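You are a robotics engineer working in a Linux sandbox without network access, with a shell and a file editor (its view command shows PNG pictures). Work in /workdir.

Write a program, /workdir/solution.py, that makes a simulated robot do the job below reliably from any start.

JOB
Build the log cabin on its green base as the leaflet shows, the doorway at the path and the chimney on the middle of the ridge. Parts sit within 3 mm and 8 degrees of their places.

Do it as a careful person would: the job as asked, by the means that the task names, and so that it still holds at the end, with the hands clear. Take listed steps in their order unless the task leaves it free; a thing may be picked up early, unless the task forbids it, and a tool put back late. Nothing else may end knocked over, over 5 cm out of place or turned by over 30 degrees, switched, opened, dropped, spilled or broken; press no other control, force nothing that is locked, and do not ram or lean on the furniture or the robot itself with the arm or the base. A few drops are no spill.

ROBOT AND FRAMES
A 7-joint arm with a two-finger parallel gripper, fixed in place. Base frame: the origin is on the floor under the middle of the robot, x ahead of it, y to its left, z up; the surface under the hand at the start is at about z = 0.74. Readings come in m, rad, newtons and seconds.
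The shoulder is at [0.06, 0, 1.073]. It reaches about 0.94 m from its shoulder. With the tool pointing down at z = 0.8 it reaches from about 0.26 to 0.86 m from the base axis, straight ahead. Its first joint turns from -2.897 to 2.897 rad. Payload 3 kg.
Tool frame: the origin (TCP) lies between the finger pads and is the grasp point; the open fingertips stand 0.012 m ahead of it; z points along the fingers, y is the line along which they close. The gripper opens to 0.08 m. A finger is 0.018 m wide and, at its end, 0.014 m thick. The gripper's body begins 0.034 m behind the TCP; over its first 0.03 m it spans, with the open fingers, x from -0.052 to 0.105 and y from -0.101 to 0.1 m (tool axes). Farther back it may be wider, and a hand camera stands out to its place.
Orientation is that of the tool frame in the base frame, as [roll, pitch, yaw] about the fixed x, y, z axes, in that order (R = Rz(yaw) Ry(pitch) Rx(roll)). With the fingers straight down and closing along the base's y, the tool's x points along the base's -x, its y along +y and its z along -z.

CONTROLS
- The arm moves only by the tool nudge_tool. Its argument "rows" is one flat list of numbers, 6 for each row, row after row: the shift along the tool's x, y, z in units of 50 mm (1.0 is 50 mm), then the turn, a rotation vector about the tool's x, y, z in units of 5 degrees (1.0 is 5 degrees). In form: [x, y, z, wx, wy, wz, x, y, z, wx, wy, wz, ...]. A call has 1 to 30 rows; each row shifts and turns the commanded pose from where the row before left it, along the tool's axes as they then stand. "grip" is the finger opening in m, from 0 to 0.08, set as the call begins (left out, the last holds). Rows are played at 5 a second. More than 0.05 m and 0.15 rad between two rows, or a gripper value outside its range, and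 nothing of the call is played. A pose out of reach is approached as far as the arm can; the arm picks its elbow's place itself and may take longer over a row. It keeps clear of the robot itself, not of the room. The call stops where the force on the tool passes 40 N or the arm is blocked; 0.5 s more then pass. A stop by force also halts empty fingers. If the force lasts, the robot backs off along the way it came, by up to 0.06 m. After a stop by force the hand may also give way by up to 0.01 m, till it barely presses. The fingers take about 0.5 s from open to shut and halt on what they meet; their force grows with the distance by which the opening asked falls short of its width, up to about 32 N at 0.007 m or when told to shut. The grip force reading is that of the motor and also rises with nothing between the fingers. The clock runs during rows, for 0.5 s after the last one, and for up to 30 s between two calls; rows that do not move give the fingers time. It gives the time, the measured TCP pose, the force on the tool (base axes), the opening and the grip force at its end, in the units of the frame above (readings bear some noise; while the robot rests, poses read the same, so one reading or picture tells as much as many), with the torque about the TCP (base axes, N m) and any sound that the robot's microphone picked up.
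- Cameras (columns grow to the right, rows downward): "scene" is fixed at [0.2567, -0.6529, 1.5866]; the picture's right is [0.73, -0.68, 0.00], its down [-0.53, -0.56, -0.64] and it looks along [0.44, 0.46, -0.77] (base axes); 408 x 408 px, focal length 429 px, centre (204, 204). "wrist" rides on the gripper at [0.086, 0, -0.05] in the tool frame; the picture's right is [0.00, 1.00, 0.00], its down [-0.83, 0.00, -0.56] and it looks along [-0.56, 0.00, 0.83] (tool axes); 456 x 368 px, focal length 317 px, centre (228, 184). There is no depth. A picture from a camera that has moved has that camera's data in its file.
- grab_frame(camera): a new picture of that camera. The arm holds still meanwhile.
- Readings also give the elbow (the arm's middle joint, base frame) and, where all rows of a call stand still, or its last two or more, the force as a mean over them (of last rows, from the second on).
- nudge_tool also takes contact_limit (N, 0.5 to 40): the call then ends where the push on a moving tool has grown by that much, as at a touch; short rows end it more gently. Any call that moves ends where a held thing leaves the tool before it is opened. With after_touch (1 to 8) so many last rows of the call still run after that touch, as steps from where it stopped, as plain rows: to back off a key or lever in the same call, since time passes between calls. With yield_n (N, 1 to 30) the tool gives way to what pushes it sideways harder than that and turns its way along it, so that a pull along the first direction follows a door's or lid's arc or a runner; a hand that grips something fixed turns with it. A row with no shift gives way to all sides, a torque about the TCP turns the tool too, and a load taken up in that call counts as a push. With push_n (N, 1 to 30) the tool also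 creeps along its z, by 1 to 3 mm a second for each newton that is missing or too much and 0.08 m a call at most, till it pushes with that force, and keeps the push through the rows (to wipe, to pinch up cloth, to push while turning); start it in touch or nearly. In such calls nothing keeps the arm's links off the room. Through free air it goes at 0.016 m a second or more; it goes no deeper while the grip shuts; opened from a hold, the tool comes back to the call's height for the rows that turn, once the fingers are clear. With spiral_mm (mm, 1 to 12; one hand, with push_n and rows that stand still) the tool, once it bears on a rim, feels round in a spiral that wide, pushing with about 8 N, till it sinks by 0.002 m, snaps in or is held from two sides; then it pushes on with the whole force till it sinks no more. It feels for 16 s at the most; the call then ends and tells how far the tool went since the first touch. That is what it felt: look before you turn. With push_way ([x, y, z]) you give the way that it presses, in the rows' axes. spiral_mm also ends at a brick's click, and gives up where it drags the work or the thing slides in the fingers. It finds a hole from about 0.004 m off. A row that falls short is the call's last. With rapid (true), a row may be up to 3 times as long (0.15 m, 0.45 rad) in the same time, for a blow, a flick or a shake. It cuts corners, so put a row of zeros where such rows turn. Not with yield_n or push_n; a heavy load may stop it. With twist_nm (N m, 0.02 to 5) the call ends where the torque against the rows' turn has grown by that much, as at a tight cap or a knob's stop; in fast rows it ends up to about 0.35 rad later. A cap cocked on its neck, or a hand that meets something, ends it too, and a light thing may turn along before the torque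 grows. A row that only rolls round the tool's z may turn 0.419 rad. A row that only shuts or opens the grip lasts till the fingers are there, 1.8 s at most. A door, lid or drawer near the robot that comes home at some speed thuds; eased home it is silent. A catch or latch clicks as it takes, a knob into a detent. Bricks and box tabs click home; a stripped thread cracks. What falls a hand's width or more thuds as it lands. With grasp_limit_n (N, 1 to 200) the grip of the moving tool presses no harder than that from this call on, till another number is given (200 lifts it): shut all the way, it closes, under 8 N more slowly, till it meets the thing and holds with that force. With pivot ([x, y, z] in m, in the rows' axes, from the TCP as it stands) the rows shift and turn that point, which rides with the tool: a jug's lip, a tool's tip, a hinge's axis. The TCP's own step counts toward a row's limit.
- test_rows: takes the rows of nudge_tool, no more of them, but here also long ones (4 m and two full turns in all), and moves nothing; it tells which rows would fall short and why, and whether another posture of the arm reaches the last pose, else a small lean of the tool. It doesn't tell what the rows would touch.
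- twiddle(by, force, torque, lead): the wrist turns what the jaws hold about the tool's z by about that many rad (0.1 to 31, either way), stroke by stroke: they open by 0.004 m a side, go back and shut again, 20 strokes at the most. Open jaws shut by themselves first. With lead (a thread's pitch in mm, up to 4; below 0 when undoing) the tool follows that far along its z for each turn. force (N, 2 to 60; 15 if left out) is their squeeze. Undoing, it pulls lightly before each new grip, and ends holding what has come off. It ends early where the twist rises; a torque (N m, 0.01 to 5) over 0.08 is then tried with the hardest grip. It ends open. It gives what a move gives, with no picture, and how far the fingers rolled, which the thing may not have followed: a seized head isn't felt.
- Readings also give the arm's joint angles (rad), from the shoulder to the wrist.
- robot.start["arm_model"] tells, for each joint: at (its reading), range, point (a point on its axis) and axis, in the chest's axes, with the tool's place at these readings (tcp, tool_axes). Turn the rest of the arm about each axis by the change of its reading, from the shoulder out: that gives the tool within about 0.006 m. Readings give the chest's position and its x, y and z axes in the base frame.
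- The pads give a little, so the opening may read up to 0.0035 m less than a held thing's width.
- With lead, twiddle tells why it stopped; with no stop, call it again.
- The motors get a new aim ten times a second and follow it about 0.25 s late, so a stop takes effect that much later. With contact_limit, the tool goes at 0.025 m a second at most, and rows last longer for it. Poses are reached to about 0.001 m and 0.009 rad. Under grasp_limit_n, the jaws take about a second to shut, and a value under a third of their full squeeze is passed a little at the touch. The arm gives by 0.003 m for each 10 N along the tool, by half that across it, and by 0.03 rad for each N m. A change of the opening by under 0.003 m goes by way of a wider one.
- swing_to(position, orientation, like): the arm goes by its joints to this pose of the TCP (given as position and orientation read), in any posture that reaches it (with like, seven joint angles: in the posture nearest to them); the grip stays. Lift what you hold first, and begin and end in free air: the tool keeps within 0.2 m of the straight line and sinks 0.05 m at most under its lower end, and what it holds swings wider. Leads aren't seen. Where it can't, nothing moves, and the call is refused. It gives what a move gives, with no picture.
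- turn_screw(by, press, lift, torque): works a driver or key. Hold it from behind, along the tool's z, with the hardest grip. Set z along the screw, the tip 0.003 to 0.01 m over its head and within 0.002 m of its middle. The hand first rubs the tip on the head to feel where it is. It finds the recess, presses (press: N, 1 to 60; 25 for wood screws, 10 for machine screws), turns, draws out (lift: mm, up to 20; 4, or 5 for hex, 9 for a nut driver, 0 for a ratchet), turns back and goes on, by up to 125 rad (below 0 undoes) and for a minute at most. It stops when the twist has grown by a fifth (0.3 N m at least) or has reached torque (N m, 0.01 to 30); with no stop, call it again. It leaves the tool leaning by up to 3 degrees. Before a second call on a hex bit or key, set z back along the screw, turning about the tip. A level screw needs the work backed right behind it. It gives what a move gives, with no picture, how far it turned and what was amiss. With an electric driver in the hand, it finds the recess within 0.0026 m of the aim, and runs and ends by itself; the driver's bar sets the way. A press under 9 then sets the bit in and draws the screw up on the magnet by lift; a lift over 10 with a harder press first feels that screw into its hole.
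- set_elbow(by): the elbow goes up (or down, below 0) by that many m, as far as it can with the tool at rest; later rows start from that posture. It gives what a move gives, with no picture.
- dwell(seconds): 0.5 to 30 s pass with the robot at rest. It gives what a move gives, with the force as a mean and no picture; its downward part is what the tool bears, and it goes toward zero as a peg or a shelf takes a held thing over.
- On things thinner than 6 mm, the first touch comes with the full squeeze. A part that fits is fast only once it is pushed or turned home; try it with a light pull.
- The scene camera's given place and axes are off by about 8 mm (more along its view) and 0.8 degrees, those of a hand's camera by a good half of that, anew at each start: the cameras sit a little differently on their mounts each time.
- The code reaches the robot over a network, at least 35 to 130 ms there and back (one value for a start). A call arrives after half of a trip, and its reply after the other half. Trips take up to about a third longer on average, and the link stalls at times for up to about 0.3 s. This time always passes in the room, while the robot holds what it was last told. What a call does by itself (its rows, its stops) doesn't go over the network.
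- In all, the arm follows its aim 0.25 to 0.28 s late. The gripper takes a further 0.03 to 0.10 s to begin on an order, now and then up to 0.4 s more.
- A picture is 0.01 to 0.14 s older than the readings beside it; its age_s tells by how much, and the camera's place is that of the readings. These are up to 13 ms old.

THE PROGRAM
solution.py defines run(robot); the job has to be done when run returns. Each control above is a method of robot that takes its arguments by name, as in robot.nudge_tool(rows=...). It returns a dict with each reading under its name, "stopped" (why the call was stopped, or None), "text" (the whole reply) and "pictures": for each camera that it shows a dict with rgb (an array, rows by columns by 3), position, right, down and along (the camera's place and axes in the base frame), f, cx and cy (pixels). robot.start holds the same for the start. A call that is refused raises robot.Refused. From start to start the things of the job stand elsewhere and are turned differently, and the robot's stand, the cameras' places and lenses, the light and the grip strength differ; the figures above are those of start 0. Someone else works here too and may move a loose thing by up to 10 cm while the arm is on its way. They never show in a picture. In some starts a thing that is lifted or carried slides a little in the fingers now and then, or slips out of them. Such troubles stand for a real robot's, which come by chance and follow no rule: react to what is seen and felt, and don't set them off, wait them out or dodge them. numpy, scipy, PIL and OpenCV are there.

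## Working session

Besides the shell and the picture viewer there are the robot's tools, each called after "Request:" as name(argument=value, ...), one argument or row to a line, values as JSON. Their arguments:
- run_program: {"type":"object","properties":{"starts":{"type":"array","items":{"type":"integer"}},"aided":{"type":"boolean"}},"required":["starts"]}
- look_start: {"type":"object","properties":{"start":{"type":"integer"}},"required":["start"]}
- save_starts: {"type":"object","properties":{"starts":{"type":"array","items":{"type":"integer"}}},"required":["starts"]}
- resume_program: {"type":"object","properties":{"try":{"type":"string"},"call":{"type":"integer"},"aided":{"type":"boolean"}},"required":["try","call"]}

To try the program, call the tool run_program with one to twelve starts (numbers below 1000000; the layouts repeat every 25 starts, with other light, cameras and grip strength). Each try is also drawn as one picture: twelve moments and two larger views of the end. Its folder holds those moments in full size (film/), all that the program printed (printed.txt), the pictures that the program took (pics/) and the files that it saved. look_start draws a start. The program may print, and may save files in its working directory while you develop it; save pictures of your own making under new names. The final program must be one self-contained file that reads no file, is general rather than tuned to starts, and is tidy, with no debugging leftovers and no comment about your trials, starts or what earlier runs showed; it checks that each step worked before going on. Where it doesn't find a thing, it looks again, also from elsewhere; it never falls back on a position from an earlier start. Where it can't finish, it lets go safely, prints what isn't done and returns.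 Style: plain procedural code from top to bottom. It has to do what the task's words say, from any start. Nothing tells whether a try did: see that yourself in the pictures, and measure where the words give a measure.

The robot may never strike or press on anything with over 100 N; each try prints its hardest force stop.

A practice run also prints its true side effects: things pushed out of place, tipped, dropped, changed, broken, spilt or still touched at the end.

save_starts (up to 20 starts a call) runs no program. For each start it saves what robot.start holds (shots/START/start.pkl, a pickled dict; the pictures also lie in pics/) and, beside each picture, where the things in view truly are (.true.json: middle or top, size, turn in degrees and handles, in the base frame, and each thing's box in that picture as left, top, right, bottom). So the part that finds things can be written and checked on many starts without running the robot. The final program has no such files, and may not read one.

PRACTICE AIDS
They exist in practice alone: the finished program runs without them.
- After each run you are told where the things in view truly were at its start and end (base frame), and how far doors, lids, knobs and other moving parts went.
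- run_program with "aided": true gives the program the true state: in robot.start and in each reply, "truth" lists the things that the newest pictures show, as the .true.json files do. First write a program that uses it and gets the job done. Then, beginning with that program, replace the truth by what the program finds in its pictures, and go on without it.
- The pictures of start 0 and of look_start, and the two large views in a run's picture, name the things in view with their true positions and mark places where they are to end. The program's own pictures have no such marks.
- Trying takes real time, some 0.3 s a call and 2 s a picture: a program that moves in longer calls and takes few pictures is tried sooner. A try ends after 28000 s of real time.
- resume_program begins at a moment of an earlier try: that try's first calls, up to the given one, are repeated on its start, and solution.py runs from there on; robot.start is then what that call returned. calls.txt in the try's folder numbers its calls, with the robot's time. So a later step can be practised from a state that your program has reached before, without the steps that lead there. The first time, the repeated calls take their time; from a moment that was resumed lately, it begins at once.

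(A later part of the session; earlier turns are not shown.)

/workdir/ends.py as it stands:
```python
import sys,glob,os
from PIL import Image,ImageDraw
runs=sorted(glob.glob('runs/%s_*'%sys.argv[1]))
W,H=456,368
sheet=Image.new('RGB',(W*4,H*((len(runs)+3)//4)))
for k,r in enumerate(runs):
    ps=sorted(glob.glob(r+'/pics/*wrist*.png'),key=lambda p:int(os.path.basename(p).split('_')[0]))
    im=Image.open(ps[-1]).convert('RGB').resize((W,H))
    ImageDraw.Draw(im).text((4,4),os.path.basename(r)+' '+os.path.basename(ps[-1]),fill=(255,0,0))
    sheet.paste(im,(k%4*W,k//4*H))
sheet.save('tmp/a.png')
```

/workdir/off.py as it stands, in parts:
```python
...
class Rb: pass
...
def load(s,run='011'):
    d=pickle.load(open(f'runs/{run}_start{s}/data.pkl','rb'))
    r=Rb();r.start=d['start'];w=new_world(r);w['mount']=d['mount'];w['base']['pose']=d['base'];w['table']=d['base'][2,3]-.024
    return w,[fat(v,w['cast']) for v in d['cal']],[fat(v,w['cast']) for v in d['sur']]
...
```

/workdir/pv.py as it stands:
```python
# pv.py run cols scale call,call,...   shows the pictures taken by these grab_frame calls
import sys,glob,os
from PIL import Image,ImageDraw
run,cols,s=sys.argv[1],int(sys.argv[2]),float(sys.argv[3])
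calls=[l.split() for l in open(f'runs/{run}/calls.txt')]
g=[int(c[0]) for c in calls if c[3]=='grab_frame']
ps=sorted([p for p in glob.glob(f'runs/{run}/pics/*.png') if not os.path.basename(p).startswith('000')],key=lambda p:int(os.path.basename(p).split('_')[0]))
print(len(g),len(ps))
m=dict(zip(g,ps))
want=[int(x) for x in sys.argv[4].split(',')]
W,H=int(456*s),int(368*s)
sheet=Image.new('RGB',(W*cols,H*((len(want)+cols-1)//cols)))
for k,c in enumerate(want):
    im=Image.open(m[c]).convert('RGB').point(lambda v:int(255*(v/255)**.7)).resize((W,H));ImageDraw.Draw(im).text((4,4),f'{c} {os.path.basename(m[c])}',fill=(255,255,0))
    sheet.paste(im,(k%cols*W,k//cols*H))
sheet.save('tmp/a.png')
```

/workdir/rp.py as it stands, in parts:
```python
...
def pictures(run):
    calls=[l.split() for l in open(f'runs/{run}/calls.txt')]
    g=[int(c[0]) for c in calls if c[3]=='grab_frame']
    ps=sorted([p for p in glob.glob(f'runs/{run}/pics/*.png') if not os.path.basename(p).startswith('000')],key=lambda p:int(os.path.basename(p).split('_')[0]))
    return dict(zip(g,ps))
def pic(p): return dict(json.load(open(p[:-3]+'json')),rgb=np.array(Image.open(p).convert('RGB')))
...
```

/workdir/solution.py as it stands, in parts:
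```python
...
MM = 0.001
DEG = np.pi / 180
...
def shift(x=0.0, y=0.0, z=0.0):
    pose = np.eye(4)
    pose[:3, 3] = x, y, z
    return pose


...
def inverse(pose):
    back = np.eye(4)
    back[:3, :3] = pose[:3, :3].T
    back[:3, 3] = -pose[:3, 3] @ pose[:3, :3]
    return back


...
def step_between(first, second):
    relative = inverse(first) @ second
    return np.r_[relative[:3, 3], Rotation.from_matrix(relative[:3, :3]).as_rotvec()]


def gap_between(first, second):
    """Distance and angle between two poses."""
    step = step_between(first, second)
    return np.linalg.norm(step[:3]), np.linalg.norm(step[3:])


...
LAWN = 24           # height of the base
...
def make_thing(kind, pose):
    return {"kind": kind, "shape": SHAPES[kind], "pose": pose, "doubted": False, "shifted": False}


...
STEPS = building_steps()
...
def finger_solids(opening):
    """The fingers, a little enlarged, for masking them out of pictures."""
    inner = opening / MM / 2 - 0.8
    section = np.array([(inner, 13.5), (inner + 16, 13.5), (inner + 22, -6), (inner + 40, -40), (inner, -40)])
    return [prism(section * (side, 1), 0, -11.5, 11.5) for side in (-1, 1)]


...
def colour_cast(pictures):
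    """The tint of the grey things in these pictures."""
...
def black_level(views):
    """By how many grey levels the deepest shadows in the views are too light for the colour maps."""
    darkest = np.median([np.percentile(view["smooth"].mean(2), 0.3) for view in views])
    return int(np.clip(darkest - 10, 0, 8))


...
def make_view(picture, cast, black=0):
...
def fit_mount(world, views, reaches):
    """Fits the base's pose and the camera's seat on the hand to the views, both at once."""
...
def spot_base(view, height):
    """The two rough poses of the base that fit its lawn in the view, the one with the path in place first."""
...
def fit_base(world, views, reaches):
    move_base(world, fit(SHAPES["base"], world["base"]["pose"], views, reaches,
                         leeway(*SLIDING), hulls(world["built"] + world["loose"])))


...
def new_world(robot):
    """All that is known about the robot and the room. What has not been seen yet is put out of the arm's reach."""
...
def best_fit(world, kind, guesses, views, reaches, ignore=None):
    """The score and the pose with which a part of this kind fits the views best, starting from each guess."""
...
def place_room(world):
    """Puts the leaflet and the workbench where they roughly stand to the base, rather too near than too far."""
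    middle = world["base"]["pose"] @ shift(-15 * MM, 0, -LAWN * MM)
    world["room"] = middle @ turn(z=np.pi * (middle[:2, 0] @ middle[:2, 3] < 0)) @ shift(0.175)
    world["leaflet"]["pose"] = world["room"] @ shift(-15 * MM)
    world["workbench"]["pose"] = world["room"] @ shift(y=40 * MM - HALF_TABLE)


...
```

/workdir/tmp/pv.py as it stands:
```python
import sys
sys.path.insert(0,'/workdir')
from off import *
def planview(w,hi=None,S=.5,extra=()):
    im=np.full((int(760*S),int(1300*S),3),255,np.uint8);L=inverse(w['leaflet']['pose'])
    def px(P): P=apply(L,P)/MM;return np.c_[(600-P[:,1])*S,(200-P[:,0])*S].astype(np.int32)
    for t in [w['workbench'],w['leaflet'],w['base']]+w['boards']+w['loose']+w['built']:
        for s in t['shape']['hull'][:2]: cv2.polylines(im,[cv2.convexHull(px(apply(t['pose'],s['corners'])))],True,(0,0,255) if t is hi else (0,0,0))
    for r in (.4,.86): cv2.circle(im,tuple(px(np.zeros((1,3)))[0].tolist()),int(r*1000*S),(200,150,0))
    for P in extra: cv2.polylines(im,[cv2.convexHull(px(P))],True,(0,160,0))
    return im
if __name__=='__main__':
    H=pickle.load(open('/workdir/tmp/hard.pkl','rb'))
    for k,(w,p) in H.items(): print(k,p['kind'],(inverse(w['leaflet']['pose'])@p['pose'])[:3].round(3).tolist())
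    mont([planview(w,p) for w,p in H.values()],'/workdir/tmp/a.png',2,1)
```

Request:
run_program(
  starts=[424,427,429,430,431,433,439,440,442,443,446,468],
  aided=false,
)

```text
start 424: the program ran to its end; ended at 907 s after 503 calls; force stops 0; side effects: none; picture: runs/064_start424/film.png
truly, at the start (base frame, m): cabin base middle [0.534, 0.484, 0.757], turned -45.0 degrees; side wall log middle [0.224, 0.594, 0.756], turned 149.0 degrees; side wall log middle [0.274, 0.655, 0.759], turned -46.0 degrees; side wall log middle [0.307, 0.686, 0.759], turned -46.0 degrees; side wall log middle [0.339, 0.717, 0.759], turned -46.0 degrees; side wall log middle [0.371, 0.749, 0.759], turned -46.0 degrees; side wall log middle [0.378, 0.818, 0.759], turned -47.0 degrees; door log middle [0.281, 0.443, 0.75], turned 126.0 degrees; end wall log middle [0.47, 0.236, 0.75], turned -55.0 degrees; door log middle [0.369, 0.533, 0.759], turned -121.0 degrees; end wall log middle [0.623, 0.299, 0.759], turned -45.0 degrees; door log middle [0.426, 0.625, 0.759], turned 162.0 degrees; end wall log middle [0.655, 0.331, 0.759], turned -45.0 degrees; door log middle [0.526, 0.628, 0.75], turned -136.0 degrees; end wall log middle [0.687, 0.363, 0.759], turned -45.0 degrees; cabin gable middle [0.719, 0.395, 0.77], turned -45.0 degrees
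truly, at the end (base frame, m): cabin base middle [0.534, 0.485, 0.757], turned -45.0 degrees; side wall log middle [0.573, 0.467, 0.783], turned 45.0 degrees; side wall log middle [0.516, 0.524, 0.783], turned -135.0 degrees; side wall log middle [0.573, 0.467, 0.803], turned -135.0 degrees; side wall log middle [0.517, 0.523, 0.803], turned -135.0 degrees; side wall log middle [0.574, 0.466, 0.822], turned -135.0 degrees; side wall log middle [0.517, 0.523, 0.822], turned -135.0 degrees; door log middle [0.466, 0.474, 0.774], turned 135.0 degrees; end wall log middle [0.595, 0.546, 0.774], turned -45.0 degrees; door log middle [0.523, 0.416, 0.774], turned 135.0 degrees; end wall log middle [0.495, 0.445, 0.812], turned -45.0 degrees; door log middle [0.523, 0.417, 0.793], turned 135.0 degrees; end wall log middle [0.595, 0.546, 0.793], turned -45.0 degrees; end wall log middle [0.595, 0.545, 0.812], turned -45.0 degrees; cabin gable middle [0.596, 0.545, 0.843], turned -45.0 degrees; roof panel middle [0.522, 0.518, 0.853], turned 45.0 degrees
The cabin is built.

start 427: the program ran to its end; ended at 1001 s after 548 calls; force stops 0; side effects: none; picture: runs/064_start427/film.png
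truly, at the start (base frame, m): cabin base middle [0.627, 0.016, 0.757], turned -88.0 degrees; side wall log middle [0.427, 0.357, 0.755], turned -176.0 degrees; side wall log middle [0.597, 0.313, 0.759], turned -93.0 degrees; side wall log middle [0.642, 0.311, 0.759], turned -93.0 degrees; side wall log middle [0.687, 0.308, 0.759], turned -93.0 degrees; side wall log middle [0.732, 0.306, 0.759], turned -93.0 degrees; end wall log middle [0.508, -0.179, 0.759], turned -90.0 degrees; door log middle [0.57, 0.156, 0.759], turned -120.0 degrees; end wall log middle [0.553, -0.179, 0.759], turned -90.0 degrees; door log middle [0.66, 0.141, 0.759], turned 16.0 degrees; end wall log middle [0.603, -0.157, 0.759], turned 102.0 degrees; door log middle [0.716, 0.178, 0.759], turned 122.0 degrees; end wall log middle [0.643, -0.179, 0.759], turned -90.0 degrees; cabin gable middle [0.789, -0.183, 0.759], turned -98.0 degrees; roof panel middle [0.333, -0.168, 0.751], turned -122.0 degrees; cabin gable middle [0.619, -0.288, 0.77], turned -170.0 degrees
truly, at the end (base frame, m): cabin base middle [0.627, 0.016, 0.757], turned -88.0 degrees; side wall log middle [0.644, -0.024, 0.803], turned -177.0 degrees; side wall log middle [0.64, 0.056, 0.822], turned -178.0 degrees; side wall log middle [0.644, -0.024, 0.822], turned -178.0 degrees; side wall log middle [0.644, -0.024, 0.783], turned -178.0 degrees; side wall log middle [0.641, 0.056, 0.783], turned -177.0 degrees; side wall log middle [0.641, 0.056, 0.803], turned -178.0 degrees; end wall log middle [0.713, 0.02, 0.793], turned -88.0 degrees; door log middle [0.57, 0.053, 0.774], turned 92.0 degrees; end wall log middle [0.713, 0.019, 0.774], turned -88.0 degrees; door log middle [0.573, -0.027, 0.774], turned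 -88.0 degrees; end wall log middle [0.571, 0.013, 0.812], turned 92.0 degrees; door log middle [0.573, -0.027, 0.793], turned 92.0 degrees; end wall log middle [0.713, 0.019, 0.812], turned -88.0 degrees; cabin gable middle [0.571, 0.014, 0.843], turned -88.0 degrees; roof panel middle [0.641, 0.05, 0.853], turned -178.0 degrees
The cabin is built.

start 429: the program ran to its end; ended at 1034 s after 555 calls; force stops 0; side effects: none; picture: runs/064_start429/film.png
truly, at the start (base frame, m): cabin base middle [0.62, -0.085, 0.757], turned -90.0 degrees; side wall log middle [0.436, 0.223, 0.755], turned -160.0 degrees; side wall log middle [0.553, 0.213, 0.759], turned -90.0 degrees; side wall log middle [0.598, 0.213, 0.759], turned -90.0 degrees; side wall log middle [0.643, 0.213, 0.759], turned -90.0 degrees; side wall log middle [0.688, 0.213, 0.759], turned -90.0 degrees; side wall log middle [0.733, 0.213, 0.759], turned -90.0 degrees; door log middle [0.473, 0.064, 0.755], turned -12.0 degrees; end wall log middle [0.49, -0.237, 0.759], turned 123.0 degrees; door log middle [0.605, 0.037, 0.759], turned -3.0 degrees; end wall log middle [0.552, -0.279, 0.759], turned -90.0 degrees; door log middle [0.704, 0.089, 0.759], turned 124.0 degrees; end wall log middle [0.599, -0.295, 0.759], turned 80.0 degrees; door log middle [0.772, 0.093, 0.75], turned 88.0 degrees; end wall log middle [0.642, -0.279, 0.759], turned -90.0 degrees; cabin gable middle [0.687, -0.279, 0.77], turned -90.0 degrees
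truly, at the end (base frame, m): cabin base middle [0.62, -0.085, 0.757], turned -90.0 degrees; side wall log middle [0.634, -0.045, 0.803], turned -180.0 degrees; side wall log middle [0.635, -0.125, 0.783], turned -180.0 degrees; side wall log middle [0.635, -0.124, 0.822], turned 180.0 degrees; side wall log middle [0.635, -0.125, 0.803], turned -180.0 degrees; side wall log middle [0.634, -0.045, 0.783], turned -180.0 degrees; side wall log middle [0.635, -0.044, 0.822], turned 180.0 degrees; door log middle [0.564, -0.045, 0.793], turned -90.0 degrees; end wall log middle [0.706, -0.085, 0.774], turned -90.0 degrees; door log middle [0.564, -0.045, 0.774], turned -90.0 degrees; end wall log middle [0.706, -0.085, 0.793], turned -90.0 degrees; door log middle [0.564, -0.125, 0.793], turned 90.0 degrees; end wall log middle [0.564, -0.084, 0.812], turned 90.0 degrees; door log middle [0.564, -0.125, 0.774], turned 90.0 degrees; end wall log middle [0.706, -0.085, 0.812], turned -90.0 degrees; cabin gable middle [0.706, -0.084, 0.843], turned -90.0 degrees
The cabin is built.

start 430: the program ran to its end; ended at 1233 s after 676 calls; force stops 0; side effects: none; picture: runs/064_start430/film.png
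truly, at the start (base frame, m): cabin base middle [0.624, -0.041, 0.757], turned -89.0 degrees; side wall log middle [0.425, 0.302, 0.754], turned 40.0 degrees; side wall log middle [0.553, 0.263, 0.759], turned -90.0 degrees; side wall log middle [0.598, 0.263, 0.759], turned -90.0 degrees; side wall log middle [0.63, 0.273, 0.759], turned 86.0 degrees; side wall log middle [0.688, 0.263, 0.759], turned -90.0 degrees; side wall log middle [0.733, 0.263, 0.759], turned -90.0 degrees; door log middle [0.416, 0.17, 0.75], turned -50.0 degrees; end wall log middle [0.508, -0.229, 0.759], turned -90.0 degrees; door log middle [0.572, 0.134, 0.759], turned 34.0 degrees; end wall log middle [0.553, -0.229, 0.759], turned -90.0 degrees; door log middle [0.636, 0.082, 0.755], turned 124.0 degrees; end wall log middle [0.604, -0.245, 0.759], turned 94.0 degrees; door log middle [0.728, 0.117, 0.759], turned -139.0 degrees; end wall log middle [0.643, -0.229, 0.759], turned -90.0 degrees; cabin gable middle [0.688, -0.229, 0.77], turned -90.0 degrees
truly, at the end (base frame, m): cabin base middle [0.624, -0.041, 0.757], turned -89.0 degrees; side wall log middle [0.639, -0.08, 0.803], turned 1.0 degrees; side wall log middle [0.638, 0.0, 0.803], turned -179.0 degrees; side wall log middle [0.639, -0.079, 0.822], turned -179.0 degrees; side wall log middle [0.638, 0.001, 0.822], turned 1.0 degrees; side wall log middle [0.639, -0.081, 0.783], turned -179.0 degrees; side wall log middle [0.638, -0.001, 0.783], turned -179.0 degrees; door log middle [0.568, -0.081, 0.793], turned -90.0 degrees; end wall log middle [0.71, -0.04, 0.793], turned -89.0 degrees; door log middle [0.568, -0.081, 0.774], turned -90.0 degrees; end wall log middle [0.71, -0.04, 0.774], turned -89.0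 degrees; end wall log middle [0.709, -0.039, 0.812], turned 91.0 degrees; door log middle [0.567, -0.002, 0.774], turned 91.0 degrees; end wall log middle [0.567, -0.041, 0.812], turned -89.0 degrees; cabin gable middle [0.567, -0.04, 0.843], turned -89.0 degrees; roof panel middle [0.638, -0.006, 0.853], turned 1.0 degrees
The cabin is built.

start 431: the program ran to its end; ended at 889 s after 504 calls; force stops 0; side effects: none; picture: runs/064_start431/film.png
truly, at the start (base frame, m): cabin base middle [0.678, -0.039, 0.757], turned -90.0 degrees; side wall log middle [0.436, 0.244, 0.75], turned -102.0 degrees; side wall log middle [0.574, 0.284, 0.759], turned -92.0 degrees; side wall log middle [0.624, 0.294, 0.759], turned 92.0 degrees; side wall log middle [0.665, 0.284, 0.759], turned -79.0 degrees; side wall log middle [0.715, 0.313, 0.759], turned -95.0 degrees; side wall log middle [0.769, 0.267, 0.759], turned -88.0 degrees; door log middle [0.492, 0.144, 0.75], turned -89.0 degrees; end wall log middle [0.518, -0.234, 0.757], turned -11.0 degrees; door log middle [0.63, 0.118, 0.759], turned -88.0 degrees; end wall log middle [0.602, -0.229, 0.759], turned -90.0 degrees; door log middle [0.708, 0.132, 0.759], turned -162.0 degrees; end wall log middle [0.647, -0.229, 0.759], turned -90.0 degrees; door log middle [0.768, 0.146, 0.759], turned 19.0 degrees; end wall log middle [0.692, -0.229, 0.759], turned -90.0 degrees; cabin gable middle [0.737, -0.229, 0.77], turned -90.0 degrees
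truly, at the end (base frame, m): cabin base middle [0.678, -0.039, 0.757], turned -90.0 degrees; side wall log middle [0.693, 0.001, 0.783], turned 180.0 degrees; side wall log middle [0.693, 0.002, 0.822], turned 0.0 degrees; side wall log middle [0.694, -0.08, 0.783], turned 180.0 degrees; side wall log middle [0.693, -0.079, 0.803], turned 180.0 degrees; door log middle [0.622, 0.001, 0.774], turned -90.0 degrees; end wall log middle [0.765, -0.04, 0.793], turned 90.0 degrees; door log middle [0.622, -0.079, 0.774], turned -90.0 degrees; end wall log middle [0.622, -0.038, 0.812], turned -90.0 degrees; door log middle [0.623, -0.079, 0.793], turned 90.0 degrees; end wall log middle [0.764, -0.04, 0.774], turned -90.0 degrees; door log middle [0.622, 0.001, 0.793], turned 90.0 degrees; end wall log middle [0.764, -0.039, 0.812], turned -90.0 degrees; cabin gable middle [0.764, -0.038, 0.843], turned -90.0 degrees; roof panel middle [0.694, -0.004, 0.853], turned 0.0 degrees; cabin gable middle [0.622, -0.037, 0.843], turned -90.0 degrees
The cabin is built.

start 433: the program ran to its end; ended at 957 s after 566 calls; force stops 0; side effects: none; picture: runs/064_start433/film.png
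truly, at the start (base frame, m): cabin base middle [0.624, -0.094, 0.757], turned -87.0 degrees; side wall log middle [0.453, 0.237, 0.754], turned -114.0 degrees; side wall log middle [0.553, 0.213, 0.759], turned -90.0 degrees; side wall log middle [0.598, 0.213, 0.759], turned -90.0 degrees; side wall log middle [0.648, 0.273, 0.759], turned -88.0 degrees; side wall log middle [0.688, 0.213, 0.759], turned -90.0 degrees; side wall log middle [0.733, 0.213, 0.759], turned -90.0 degrees; door log middle [0.475, 0.114, 0.75], turned -92.0 degrees; end wall log middle [0.475, -0.298, 0.757], turned -143.0 degrees; door log middle [0.58, 0.086, 0.759], turned 92.0 degrees; end wall log middle [0.553, -0.279, 0.759], turned -90.0 degrees; door log middle [0.627, 0.055, 0.759], turned -3.0 degrees; end wall log middle [0.598, -0.279, 0.759], turned -90.0 degrees; door log middle [0.757, 0.085, 0.755], turned 18.0 degrees; end wall log middle [0.643, -0.279, 0.759], turned -90.0 degrees; cabin gable middle [0.688, -0.279, 0.77], turned -90.0 degrees
truly, at the end (base frame, m): cabin base middle [0.625, -0.094, 0.757], turned -87.0 degrees; side wall log middle [0.642, -0.133, 0.803], turned -177.0 degrees; side wall log middle [0.638, -0.053, 0.803], turned -177.0 degrees; side wall log middle [0.642, -0.133, 0.783], turned -178.0 degrees; side wall log middle [0.641, -0.134, 0.822], turned -177.0 degrees; side wall log middle [0.638, -0.054, 0.822], turned -177.0 degrees; side wall log middle [0.638, -0.053, 0.783], turned -177.0 degrees; door log middle [0.571, -0.136, 0.793], turned -87.0 degrees; end wall log middle [0.711, -0.09, 0.774], turned -87.0 degrees; door log middle [0.571, -0.136, 0.774], turned 93.0 degrees; end wall log middle [0.569, -0.097, 0.812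], turned -87.0 degrees; door log middle [0.567, -0.057, 0.774], turned -87.0 degrees; end wall log middle [0.711, -0.09, 0.812], turned -87.0 degrees; end wall log middle [0.711, -0.09, 0.793], turned -88.0 degrees; cabin gable middle [0.71, -0.091, 0.843], turned -87.0 degrees; roof panel middle [0.638, -0.061, 0.853], turned 3.0 degrees
The cabin is built.

start 439: the program ran to its end; ended at 888 s after 505 calls; force stops 0; side effects: none; picture: runs/064_start439/film.png
truly, at the start (base frame, m): cabin base middle [0.668, -0.036, 0.757], turned -87.0 degrees; side wall log middle [0.442, 0.25, 0.75], turned 79.0 degrees; side wall log middle [0.592, 0.259, 0.759], turned -88.0 degrees; side wall log middle [0.637, 0.26, 0.759], turned -88.0 degrees; side wall log middle [0.682, 0.262, 0.759], turned -88.0 degrees; side wall log middle [0.727, 0.263, 0.759], turned -88.0 degrees; side wall log middle [0.772, 0.265, 0.759], turned -88.0 degrees; door log middle [0.555, 0.112, 0.759], turned 27.0 degrees; end wall log middle [0.563, -0.251, 0.759], turned -87.0 degrees; door log middle [0.665, 0.122, 0.759], turned -43.0 degrees; end wall log middle [0.598, -0.253, 0.759], turned -92.0 degrees; door log middle [0.715, 0.093, 0.759], turned 100.0 degrees; end wall log middle [0.653, -0.246, 0.759], turned -87.0 degrees; door log middle [0.787, 0.101, 0.759], turned -3.0 degrees; end wall log middle [0.698, -0.244, 0.759], turned -87.0 degrees; cabin gable middle [0.383, -0.193, 0.762], turned -173.0 degrees
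truly, at the end (base frame, m): cabin base middle [0.668, -0.036, 0.757], turned -87.0 degrees; side wall log middle [0.685, -0.075, 0.783], turned -177.0 degrees; side wall log middle [0.685, -0.075, 0.803], turned -177.0 degrees; side wall log middle [0.682, 0.006, 0.822], turned -177.0 degrees; door log middle [0.614, -0.078, 0.774], turned -88.0 degrees; end wall log middle [0.612, -0.038, 0.812], turned -88.0 degrees; end wall log middle [0.754, -0.031, 0.812], turned -88.0 degrees; door log middle [0.614, -0.079, 0.793], turned 93.0 degrees; end wall log middle [0.754, -0.032, 0.793], turned -88.0 degrees; end wall log middle [0.754, -0.032, 0.774], turned -87.0 degrees; cabin gable middle [0.754, -0.03, 0.843], turned -87.0 degrees; roof panel middle [0.682, 0.0, 0.853], turned 3.0 degrees; cabin gable middle [0.612, -0.037, 0.843], turned -87.0 degrees; roof panel middle [0.685, -0.067, 0.853], turned -177.0 degrees; chimney middle [0.683, -0.034, 0.884], turned -87.0 degrees; cabin leaflet middle [0.943, -0.051, 0.873], turned -89.0 degrees
The cabin is built.

start 440: the program ran to its end; ended at 1044 s after 605 calls; force stops 0; side effects: none; picture: runs/064_start440/film.png
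truly, at the start (base frame, m): cabin base middle [0.567, -0.022, 0.757], turned 90.0 degrees; side wall log middle [0.464, 0.243, 0.75], turned 82.0 degrees; side wall log middle [0.553, 0.263, 0.759], turned -90.0 degrees; side wall log middle [0.598, 0.263, 0.759], turned -90.0 degrees; side wall log middle [0.643, 0.263, 0.759], turned -90.0 degrees; side wall log middle [0.688, 0.301, 0.759], turned 83.0 degrees; side wall log middle [0.797, 0.303, 0.755], turned -45.0 degrees; door log middle [0.527, 0.119, 0.759], turned -90.0 degrees; end wall log middle [0.471, -0.158, 0.757], turned 171.0 degrees; door log middle [0.575, 0.137, 0.759], turned 119.0 degrees; end wall log middle [0.552, -0.229, 0.759], turned -90.0 degrees; door log middle [0.651, 0.119, 0.759], turned -90.0 degrees; end wall log middle [0.597, -0.229, 0.759], turned -90.0 degrees; door log middle [0.678, 0.175, 0.759], turned -91.0 degrees; end wall log middle [0.642, -0.229, 0.759], turned -90.0 degrees; cabin gable middle [0.687, -0.229, 0.77], turned -90.0 degrees
truly, at the end (base frame, m): cabin base middle [0.566, -0.022, 0.757], turned 90.0 degrees; side wall log middle [0.551, 0.018, 0.822], turned 0.0 degrees; side wall log middle [0.552, 0.018, 0.803], turned -180.0 degrees; side wall log middle [0.552, -0.062, 0.803], turned -180.0 degrees; side wall log middle [0.552, -0.062, 0.783], turned -180.0 degrees; side wall log middle [0.552, 0.018, 0.783], turned 0.0 degrees; side wall log middle [0.552, -0.062, 0.822], turned 0.0 degrees; door log middle [0.623, -0.061, 0.774], turned -90.0 degrees; end wall log middle [0.481, -0.022, 0.812], turned -90.0 degrees; door log middle [0.623, -0.062, 0.793], turned 90.0 degrees; end wall log middle [0.48, -0.022, 0.774], turned -90.0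 degrees; end wall log middle [0.481, -0.022, 0.793], turned -90.0 degrees; end wall log middle [0.623, -0.022, 0.812], turned -90.0 degrees; cabin gable middle [0.481, -0.022, 0.843], turned -90.0 degrees; roof panel middle [0.552, 0.012, 0.853], turned 0.0 degrees; cabin gable middle [0.623, -0.021, 0.843], turned -90.0 degrees
The cabin is built.

start 442: the program ran to its end; ended at 891 s after 518 calls; force stops 0; side effects: none; picture: runs/064_start442/film.png
truly, at the start (base frame, m): cabin base middle [0.534, 0.484, 0.757], turned -45.0 degrees; side wall log middle [0.253, 0.602, 0.759], turned -50.0 degrees; side wall log middle [0.275, 0.655, 0.759], turned -47.0 degrees; side wall log middle [0.308, 0.686, 0.759], turned -47.0 degrees; side wall log middle [0.341, 0.716, 0.759], turned -47.0 degrees; side wall log middle [0.374, 0.747, 0.759], turned -47.0 degrees; side wall log middle [0.406, 0.778, 0.759], turned -47.0 degrees; door log middle [0.23, 0.493, 0.75], turned 171.0 degrees; end wall log middle [0.589, 0.241, 0.759], turned -32.0 degrees; door log middle [0.385, 0.532, 0.759], turned 61.0 degrees; end wall log middle [0.59, 0.315, 0.759], turned -37.0 degrees; door log middle [0.447, 0.631, 0.759], turned 6.0 degrees; end wall log middle [0.655, 0.331, 0.759], turned -45.0 degrees; door log middle [0.526, 0.655, 0.759], turned -150.0 degrees; end wall log middle [0.687, 0.363, 0.759], turned -45.0 degrees; cabin gable middle [0.448, 0.224, 0.762], turned -45.0 degrees
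truly, at the end (base frame, m): cabin base middle [0.534, 0.484, 0.757], turned -45.0 degrees; side wall log middle [0.573, 0.467, 0.783], turned -135.0 degrees; side wall log middle [0.516, 0.524, 0.783], turned -135.0 degrees; side wall log middle [0.573, 0.467, 0.803], turned -135.0 degrees; side wall log middle [0.516, 0.523, 0.803], turned -135.0 degrees; side wall log middle [0.573, 0.467, 0.822], turned -135.0 degrees; side wall log middle [0.516, 0.523, 0.822], turned -135.0 degrees; door log middle [0.466, 0.474, 0.774], turned 135.0 degrees; end wall log middle [0.595, 0.546, 0.793], turned -45.0 degrees; door log middle [0.523, 0.417, 0.793], turned -45.0 degrees; end wall log middle [0.494, 0.445, 0.812], turned -45.0 degrees; door log middle [0.523, 0.417, 0.774], turned -45.0 degrees; end wall log middle [0.595, 0.545, 0.774], turned -45.0 degrees; door log middle [0.466, 0.473, 0.793], turned -45.0 degrees; end wall log middle [0.595, 0.546, 0.812], turned -45.0 degrees; cabin gable middle [0.594, 0.546, 0.843], turned -44.0 degrees
The cabin is built.

start 443: the program ran to its end; ended at 914 s after 536 calls; force stops 0; side effects: none; picture: runs/064_start443/film.png
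truly, at the start (base frame, m): cabin base middle [0.565, 0.445, 0.757], turned -47.0 degrees; side wall log middle [0.272, 0.595, 0.759], turned -46.0 degrees; side wall log middle [0.304, 0.626, 0.759], turned -46.0 degrees; side wall log middle [0.336, 0.657, 0.759], turned -46.0 degrees; side wall log middle [0.369, 0.689, 0.759], turned -46.0 degrees; side wall log middle [0.401, 0.72, 0.759], turned -46.0 degrees; side wall log middle [0.434, 0.751, 0.759], turned -46.0 degrees; door log middle [0.336, 0.405, 0.75], turned -122.0 degrees; end wall log middle [0.6, 0.211, 0.75], turned -46.0 degrees; door log middle [0.426, 0.522, 0.759], turned 141.0 degrees; end wall log middle [0.659, 0.264, 0.759], turned -45.0 degrees; door log middle [0.492, 0.598, 0.759], turned -117.0 degrees; end wall log middle [0.69, 0.296, 0.759], turned -45.0 degrees; door log middle [0.527, 0.664, 0.759], turned -30.0 degrees; end wall log middle [0.722, 0.328, 0.759], turned -45.0 degrees; cabin gable middle [0.647, 0.227, 0.77], turned 140.0 degrees
truly, at the end (base frame, m): cabin base middle [0.565, 0.445, 0.757], turned -47.0 degrees; side wall log middle [0.603, 0.427, 0.803], turned -137.0 degrees; side wall log middle [0.548, 0.484, 0.803], turned -137.0 degrees; side wall log middle [0.603, 0.426, 0.783], turned -137.0 degrees; side wall log middle [0.548, 0.485, 0.783], turned -137.0 degrees; side wall log middle [0.603, 0.426, 0.822], turned -137.0 degrees; side wall log middle [0.548, 0.484, 0.822], turned -136.0 degrees; door log middle [0.552, 0.378, 0.793], turned 134.0 degrees; end wall log middle [0.524, 0.406, 0.812], turned -47.0 degrees; end wall log middle [0.627, 0.504, 0.812], turned 134.0 degrees; door log middle [0.552, 0.377, 0.774], turned 133.0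 degrees; end wall log middle [0.627, 0.504, 0.793], turned -46.0 degrees; end wall log middle [0.628, 0.504, 0.774], turned -46.0 degrees; cabin gable middle [0.627, 0.504, 0.843], turned 133.0 degrees; roof panel middle [0.554, 0.48, 0.853], turned 44.0 degrees; cabin gable middle [0.524, 0.406, 0.843], turned -46.0 degrees
The cabin is built.

start 446: the program ran to its end; ended at 1351 s after 799 calls; force stops 0; side effects: none; picture: runs/064_start446/film.png
truly, at the start (base frame, m): cabin base middle [0.684, 0.013, 0.757], turned -89.0 degrees; side wall log middle [0.487, 0.309, 0.755], turned 8.0 degrees; side wall log middle [0.603, 0.313, 0.759], turned -90.0 degrees; side wall log middle [0.648, 0.313, 0.759], turned -90.0 degrees; side wall log middle [0.693, 0.313, 0.759], turned -90.0 degrees; side wall log middle [0.738, 0.313, 0.759], turned -90.0 degrees; side wall log middle [0.804, 0.34, 0.759], turned -112.0 degrees; door log middle [0.547, 0.164, 0.759], turned -161.0 degrees; end wall log middle [0.519, -0.188, 0.756], turned 47.0 degrees; door log middle [0.621, 0.176, 0.759], turned -151.0 degrees; end wall log middle [0.602, -0.179, 0.759], turned -90.0 degrees; door log middle [0.701, 0.169, 0.759], turned -90.0 degrees; end wall log middle [0.647, -0.179, 0.759], turned -90.0 degrees; door log middle [0.772, 0.138, 0.756], turned 102.0 degrees; end wall log middle [0.692, -0.179, 0.759], turned -90.0 degrees; cabin gable middle [0.737, -0.179, 0.77], turned -90.0 degrees
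truly, at the end (base frame, m): cabin base middle [0.684, 0.013, 0.757], turned -89.0 degrees; side wall log middle [0.7, -0.026, 0.822], turned -179.0 degrees; side wall log middle [0.701, -0.027, 0.803], turned -179.0 degrees; side wall log middle [0.7, -0.027, 0.783], turned -179.0 degrees; side wall log middle [0.699, 0.054, 0.783], turned -179.0 degrees; side wall log middle [0.699, 0.054, 0.822], turned 1.0 degrees; end wall log middle [0.629, 0.012, 0.812], turned 91.0 degrees; door log middle [0.63, -0.028, 0.793], turned 91.0 degrees; end wall log middle [0.77, 0.015, 0.774], turned -89.0 degrees; door log middle [0.629, -0.028, 0.774], turned -89.0 degrees; end wall log middle [0.771, 0.015, 0.793], turned -89.0 degrees; end wall log middle [0.771, 0.015, 0.812], turned -89.0 degrees; cabin gable middle [0.77, 0.016, 0.843], turned -89.0 degrees; roof panel middle [0.699, 0.048, 0.853], turned 1.0 degrees; cabin gable middle [0.629, 0.013, 0.843], turned -89.0 degrees; roof panel middle [0.7, -0.019, 0.853], turned 1.0 degrees
The cabin is built.

start 468: the program ran to its end; ended at 945 s after 519 calls; force stops 0; side effects: none; picture: runs/064_start468/film.png
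truly, at the start (base frame, m): cabin base middle [0.565, 0.445, 0.757], turned -47.0 degrees; side wall log middle [0.272, 0.595, 0.759], turned -46.0 degrees; side wall log middle [0.304, 0.626, 0.759], turned -46.0 degrees; side wall log middle [0.337, 0.657, 0.759], turned -46.0 degrees; side wall log middle [0.369, 0.689, 0.759], turned -46.0 degrees; side wall log middle [0.402, 0.72, 0.759], turned -46.0 degrees; side wall log middle [0.434, 0.751, 0.759], turned -46.0 degrees; door log middle [0.337, 0.405, 0.75], turned -122.0 degrees; end wall log middle [0.6, 0.211, 0.75], turned -46.0 degrees; door log middle [0.427, 0.522, 0.759], turned 141.0 degrees; end wall log middle [0.659, 0.264, 0.759], turned -45.0 degrees; door log middle [0.492, 0.598, 0.759], turned -117.0 degrees; end wall log middle [0.69, 0.296, 0.759], turned -45.0 degrees; door log middle [0.527, 0.663, 0.759], turned -30.0 degrees; end wall log middle [0.722, 0.328, 0.759], turned -45.0 degrees; cabin gable middle [0.647, 0.227, 0.77], turned 140.0 degrees
truly, at the end (base frame, m): cabin base middle [0.565, 0.445, 0.757], turned -47.0 degrees; side wall log middle [0.604, 0.426, 0.783], turned -137.0 degrees; side wall log middle [0.604, 0.426, 0.803], turned -137.0 degrees; side wall log middle [0.549, 0.484, 0.803], turned -137.0 degrees; side wall log middle [0.549, 0.484, 0.822], turned -137.0 degrees; door log middle [0.552, 0.377, 0.793], turned 133.0 degrees; end wall log middle [0.524, 0.406, 0.812], turned -47.0 degrees; door log middle [0.552, 0.378, 0.774], turned 133.0 degrees; end wall log middle [0.628, 0.503, 0.812], turned 133.0 degrees; end wall log middle [0.628, 0.504, 0.774], turned -47.0 degrees; end wall log middle [0.628, 0.504, 0.793], turned -47.0 degrees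; cabin gable middle [0.628, 0.504, 0.843], turned 133.0 degrees; roof panel middle [0.554, 0.48, 0.853], turned 43.0 degrees; cabin gable middle [0.524, 0.407, 0.843], turned -47.0 degrees; roof panel middle [0.599, 0.432, 0.853], turned 43.0 degrees; chimney middle [0.576, 0.455, 0.884], turned -47.0 degrees
The cabin is built.
```

```bash
cd /workdir && cmp solution.py runs/064_start468/solution.py && python3 ends.py 064 && cat > tmp/fin.py <<'P'
import sys;sys.path.insert(0,'/workdir')
from rp import *
for d in sorted(glob.glob('runs/064_*')):
    run=d[5:];m=pictures(run);s=int(run[-3:])
    st=pickle.load(open(f'shots/{s%25}/start.pkl','rb'));r=Rb();r.start=st;w=new_world(r)
    w['cast']=colour_cast([pic(f'{d}/pics/000_wrist.png')['rgb']]);K=sorted(m)
    def V(c):
        v=make_view(pic(m[c]),w['cast'],w['black']);v['camera']=v['nominal']@w['mount'];v['tool']=v['nominal']@inverse(w['lens'])
        v['fingers']=[(finger_solids(.08),v['tool'])];return v
    vs=[V(c) for c in K[1:7]]
    w['base']['pose']=spot_base(vs[0],.764)[0];fit_base(w,vs[:1],(10,6,3))
    for k in range(2,7): fit_mount(w,vs[:k],(16,10,6,3,2))
    w.update(table=w['base']['pose'][2,3]-LAWN*MM,black=black_level(vs));place_room(w)
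    w['built']=[make_thing(k,w['base']['pose']@p) for k,p in STEPS]
    ev=[V(c) for c in K[-3:]];fit_base(w,ev,(6,3,2));out=[]
    for n in range(len(STEPS)-3,len(STEPS)):
        p=w['built'][n];g=w['base']['pose']@STEPS[n][1];sc,q=best_fit(w,p['kind'],[g],ev,(8,5,3,2),p);a,b=gap_between(g,q)
        out.append('%s %.2f %.1fmm %.1fdeg'%(p['kind'][:4],sc,a/MM,b/DEG))
    T=[]
    for c in K[1:]:
        j=json.load(open(m[c][:-3]+'json'));C=shift(*j['position']);C[:3,:3]=np.c_[j['right'],j['down'],j['along']];T.append((c,C@inverse(w['lens']),C))
    B=w['base']['pose'][:3,3]
    def baseview(C):
        u=B-C[:3,3];return np.linalg.norm(np.cross(u,C[:3,2]))<.012 and np.linalg.norm(u)>.26
    drops=[];other=[]
    for k in range(1,len(T)-1):
        (c,t,C),(c2,t2,C2),t0=T[k],T[k+1],T[k-1][1]
        atgrasp=np.linalg.norm(step_between(t0,t)[:3]-(0,0,.05))<.012
        lifted=abs((t-t0)[2,3]-.025)<.004 and np.linalg.norm((t-t0)[:2,3])<.004
        if atgrasp and baseview(C2): drops.append(c2)
        elif (atgrasp or lifted) and C2[2,3]>1.0 and np.linalg.norm((t2[:3,3]-B)[:2])>.11: other.append((c,'lift' if lifted else 'grasp'))
    print(s,' | '.join(out),'drops',drops,'other',other,flush=True)
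P
timeout 400 python3 tmp/fin.py
```

```text
424 roof 0.89 1.4mm 0.7deg | roof 0.78 1.0mm 0.4deg | chim 0.89 0.7mm 1.2deg drops [] other []
427 roof 0.92 1.0mm 0.7deg | roof 0.79 1.7mm 0.5deg | chim 0.84 0.6mm 0.7deg drops [] other []
429 roof 0.90 1.3mm 0.7deg | roof 0.78 1.8mm 0.4deg | chim 0.88 0.8mm 3.1deg drops [] other []
430 roof 0.79 1.3mm 0.7deg | roof 0.79 1.6mm 0.8deg | chim 0.86 0.6mm 2.1deg drops [241, 281, 435, 455, 500, 641] other []
431 roof 0.91 2.0mm 0.9deg | roof 0.79 1.8mm 0.4deg | chim 0.88 1.2mm 1.1deg drops [347] other []
433 roof 0.90 1.6mm 0.9deg | roof 0.78 1.2mm 0.4deg | chim 0.85 1.1mm 0.5deg drops [] other []
439 roof 0.89 1.0mm 0.9deg | roof 0.78 1.4mm 0.4deg | chim 0.85 1.3mm 1.4deg drops [] other []
440 roof 0.77 2.0mm 0.6deg | roof 0.87 1.5mm 0.9deg | chim 0.82 2.5mm 1.0deg drops [324, 485, 506] other []
442 roof 0.89 0.4mm 0.9deg | roof 0.78 1.5mm 0.8deg | chim 0.85 0.9mm 0.9deg drops [142, 260] other []
443 roof 0.90 1.7mm 1.0deg | roof 0.78 1.4mm 0.6deg | chim 0.83 0.9mm 1.4deg drops [] other []
446 roof 0.91 0.8mm 0.7deg | roof 0.79 1.0mm 0.5deg | chim 0.85 0.5mm 1.4deg drops [246, 330] other []
468 roof 0.92 1.7mm 0.7deg | roof 0.78 1.5mm 0.6deg | chim 0.89 1.0mm 1.0deg drops [259] other []
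```

View /workdir/tmp/a.png

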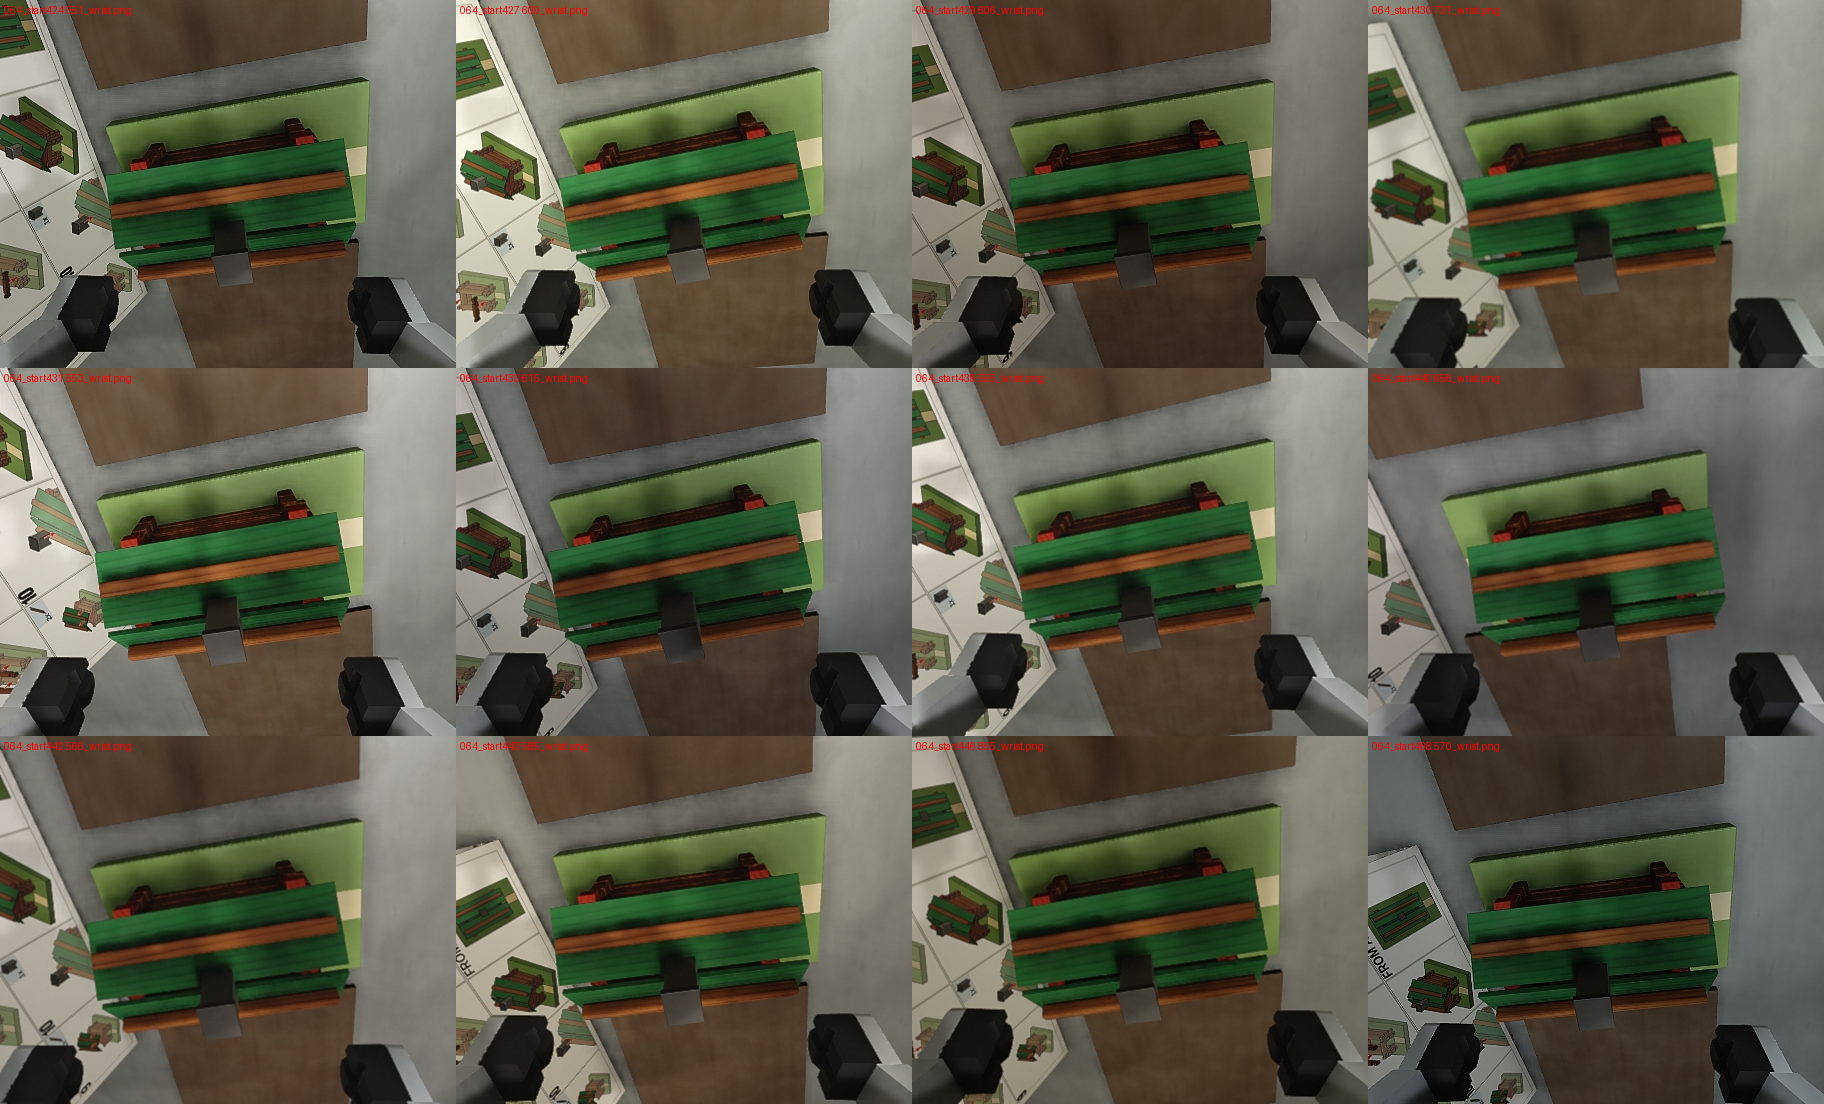

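```bash
cd /workdir && G=$(awk '$4=="grab_frame" && $1>235{n++; if(n%4==0) printf "%s,",$1}' runs/064_start446/calls.txt); python3 pv.py 064_start446 8 0.45 ${G%,}; grep -c 'log(\|debug(' solution.py; grep -n 'open(\|import\|print(' solution.py
```

```text
199 199
3
6:from itertools import compress, product
8:import cv2
9:import numpy as np
10:from scipy.ndimage import distance_transform_edt
11:from scipy.optimize import linprog
12:from scipy.sparse.csgraph import dijkstra
13:from scipy.spatial import KDTree
14:from scipy.spatial.transform import Rotation
484:            print("The arm keeps its posture.")
1005:def footprint(shape, turning):
1019:        answer = cv2.filter2D(image, -1, footprint(shape, turn(z=yaw)), borderType=cv2.BORDER_CONSTANT)
1990:            print("The base was not found.")
1992:        print("A move was refused:", refusal)
1996:        print("The cabin is built.")
1998:        print("Not done. Still to be placed:", ", ".join(kind for kind, _ in STEPS[len(world["built"]):]))
```

View /workdir/tmp/a.png

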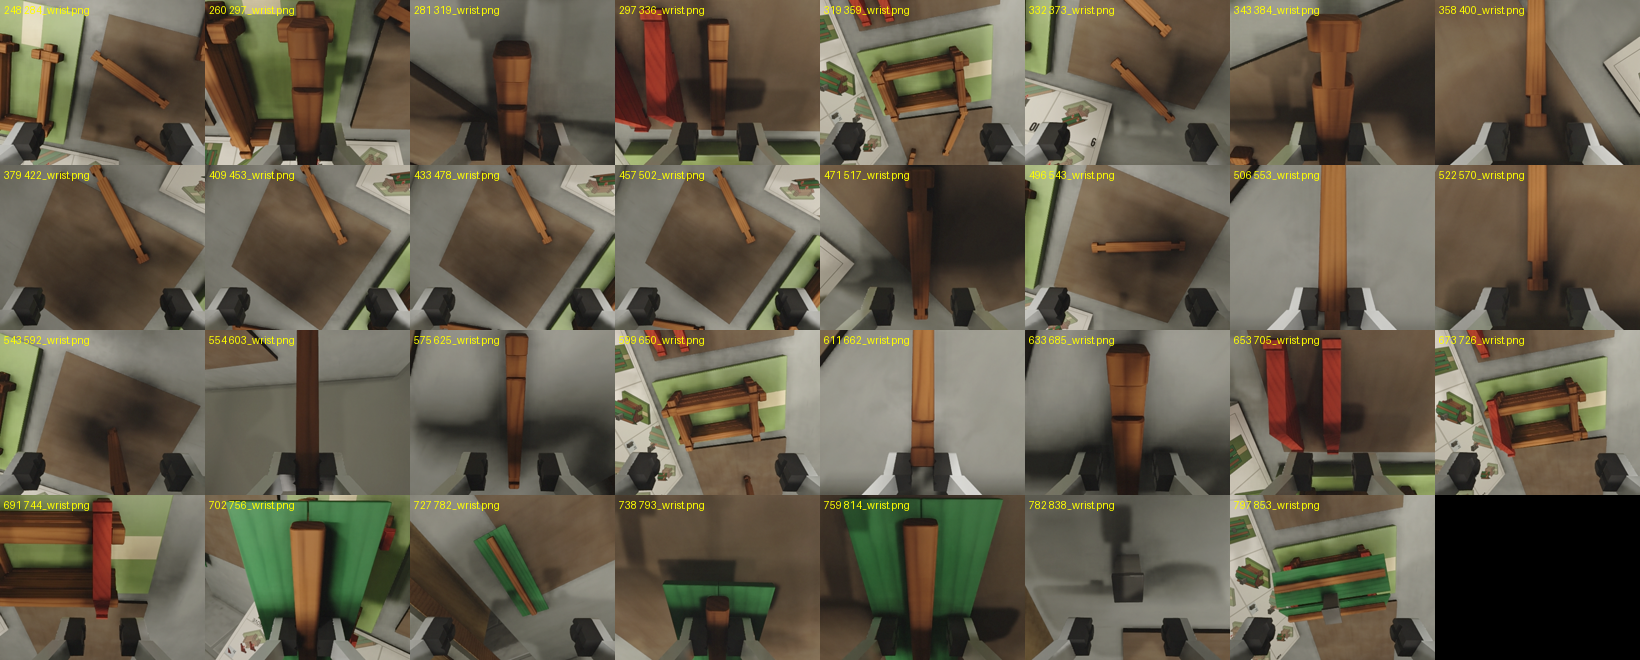

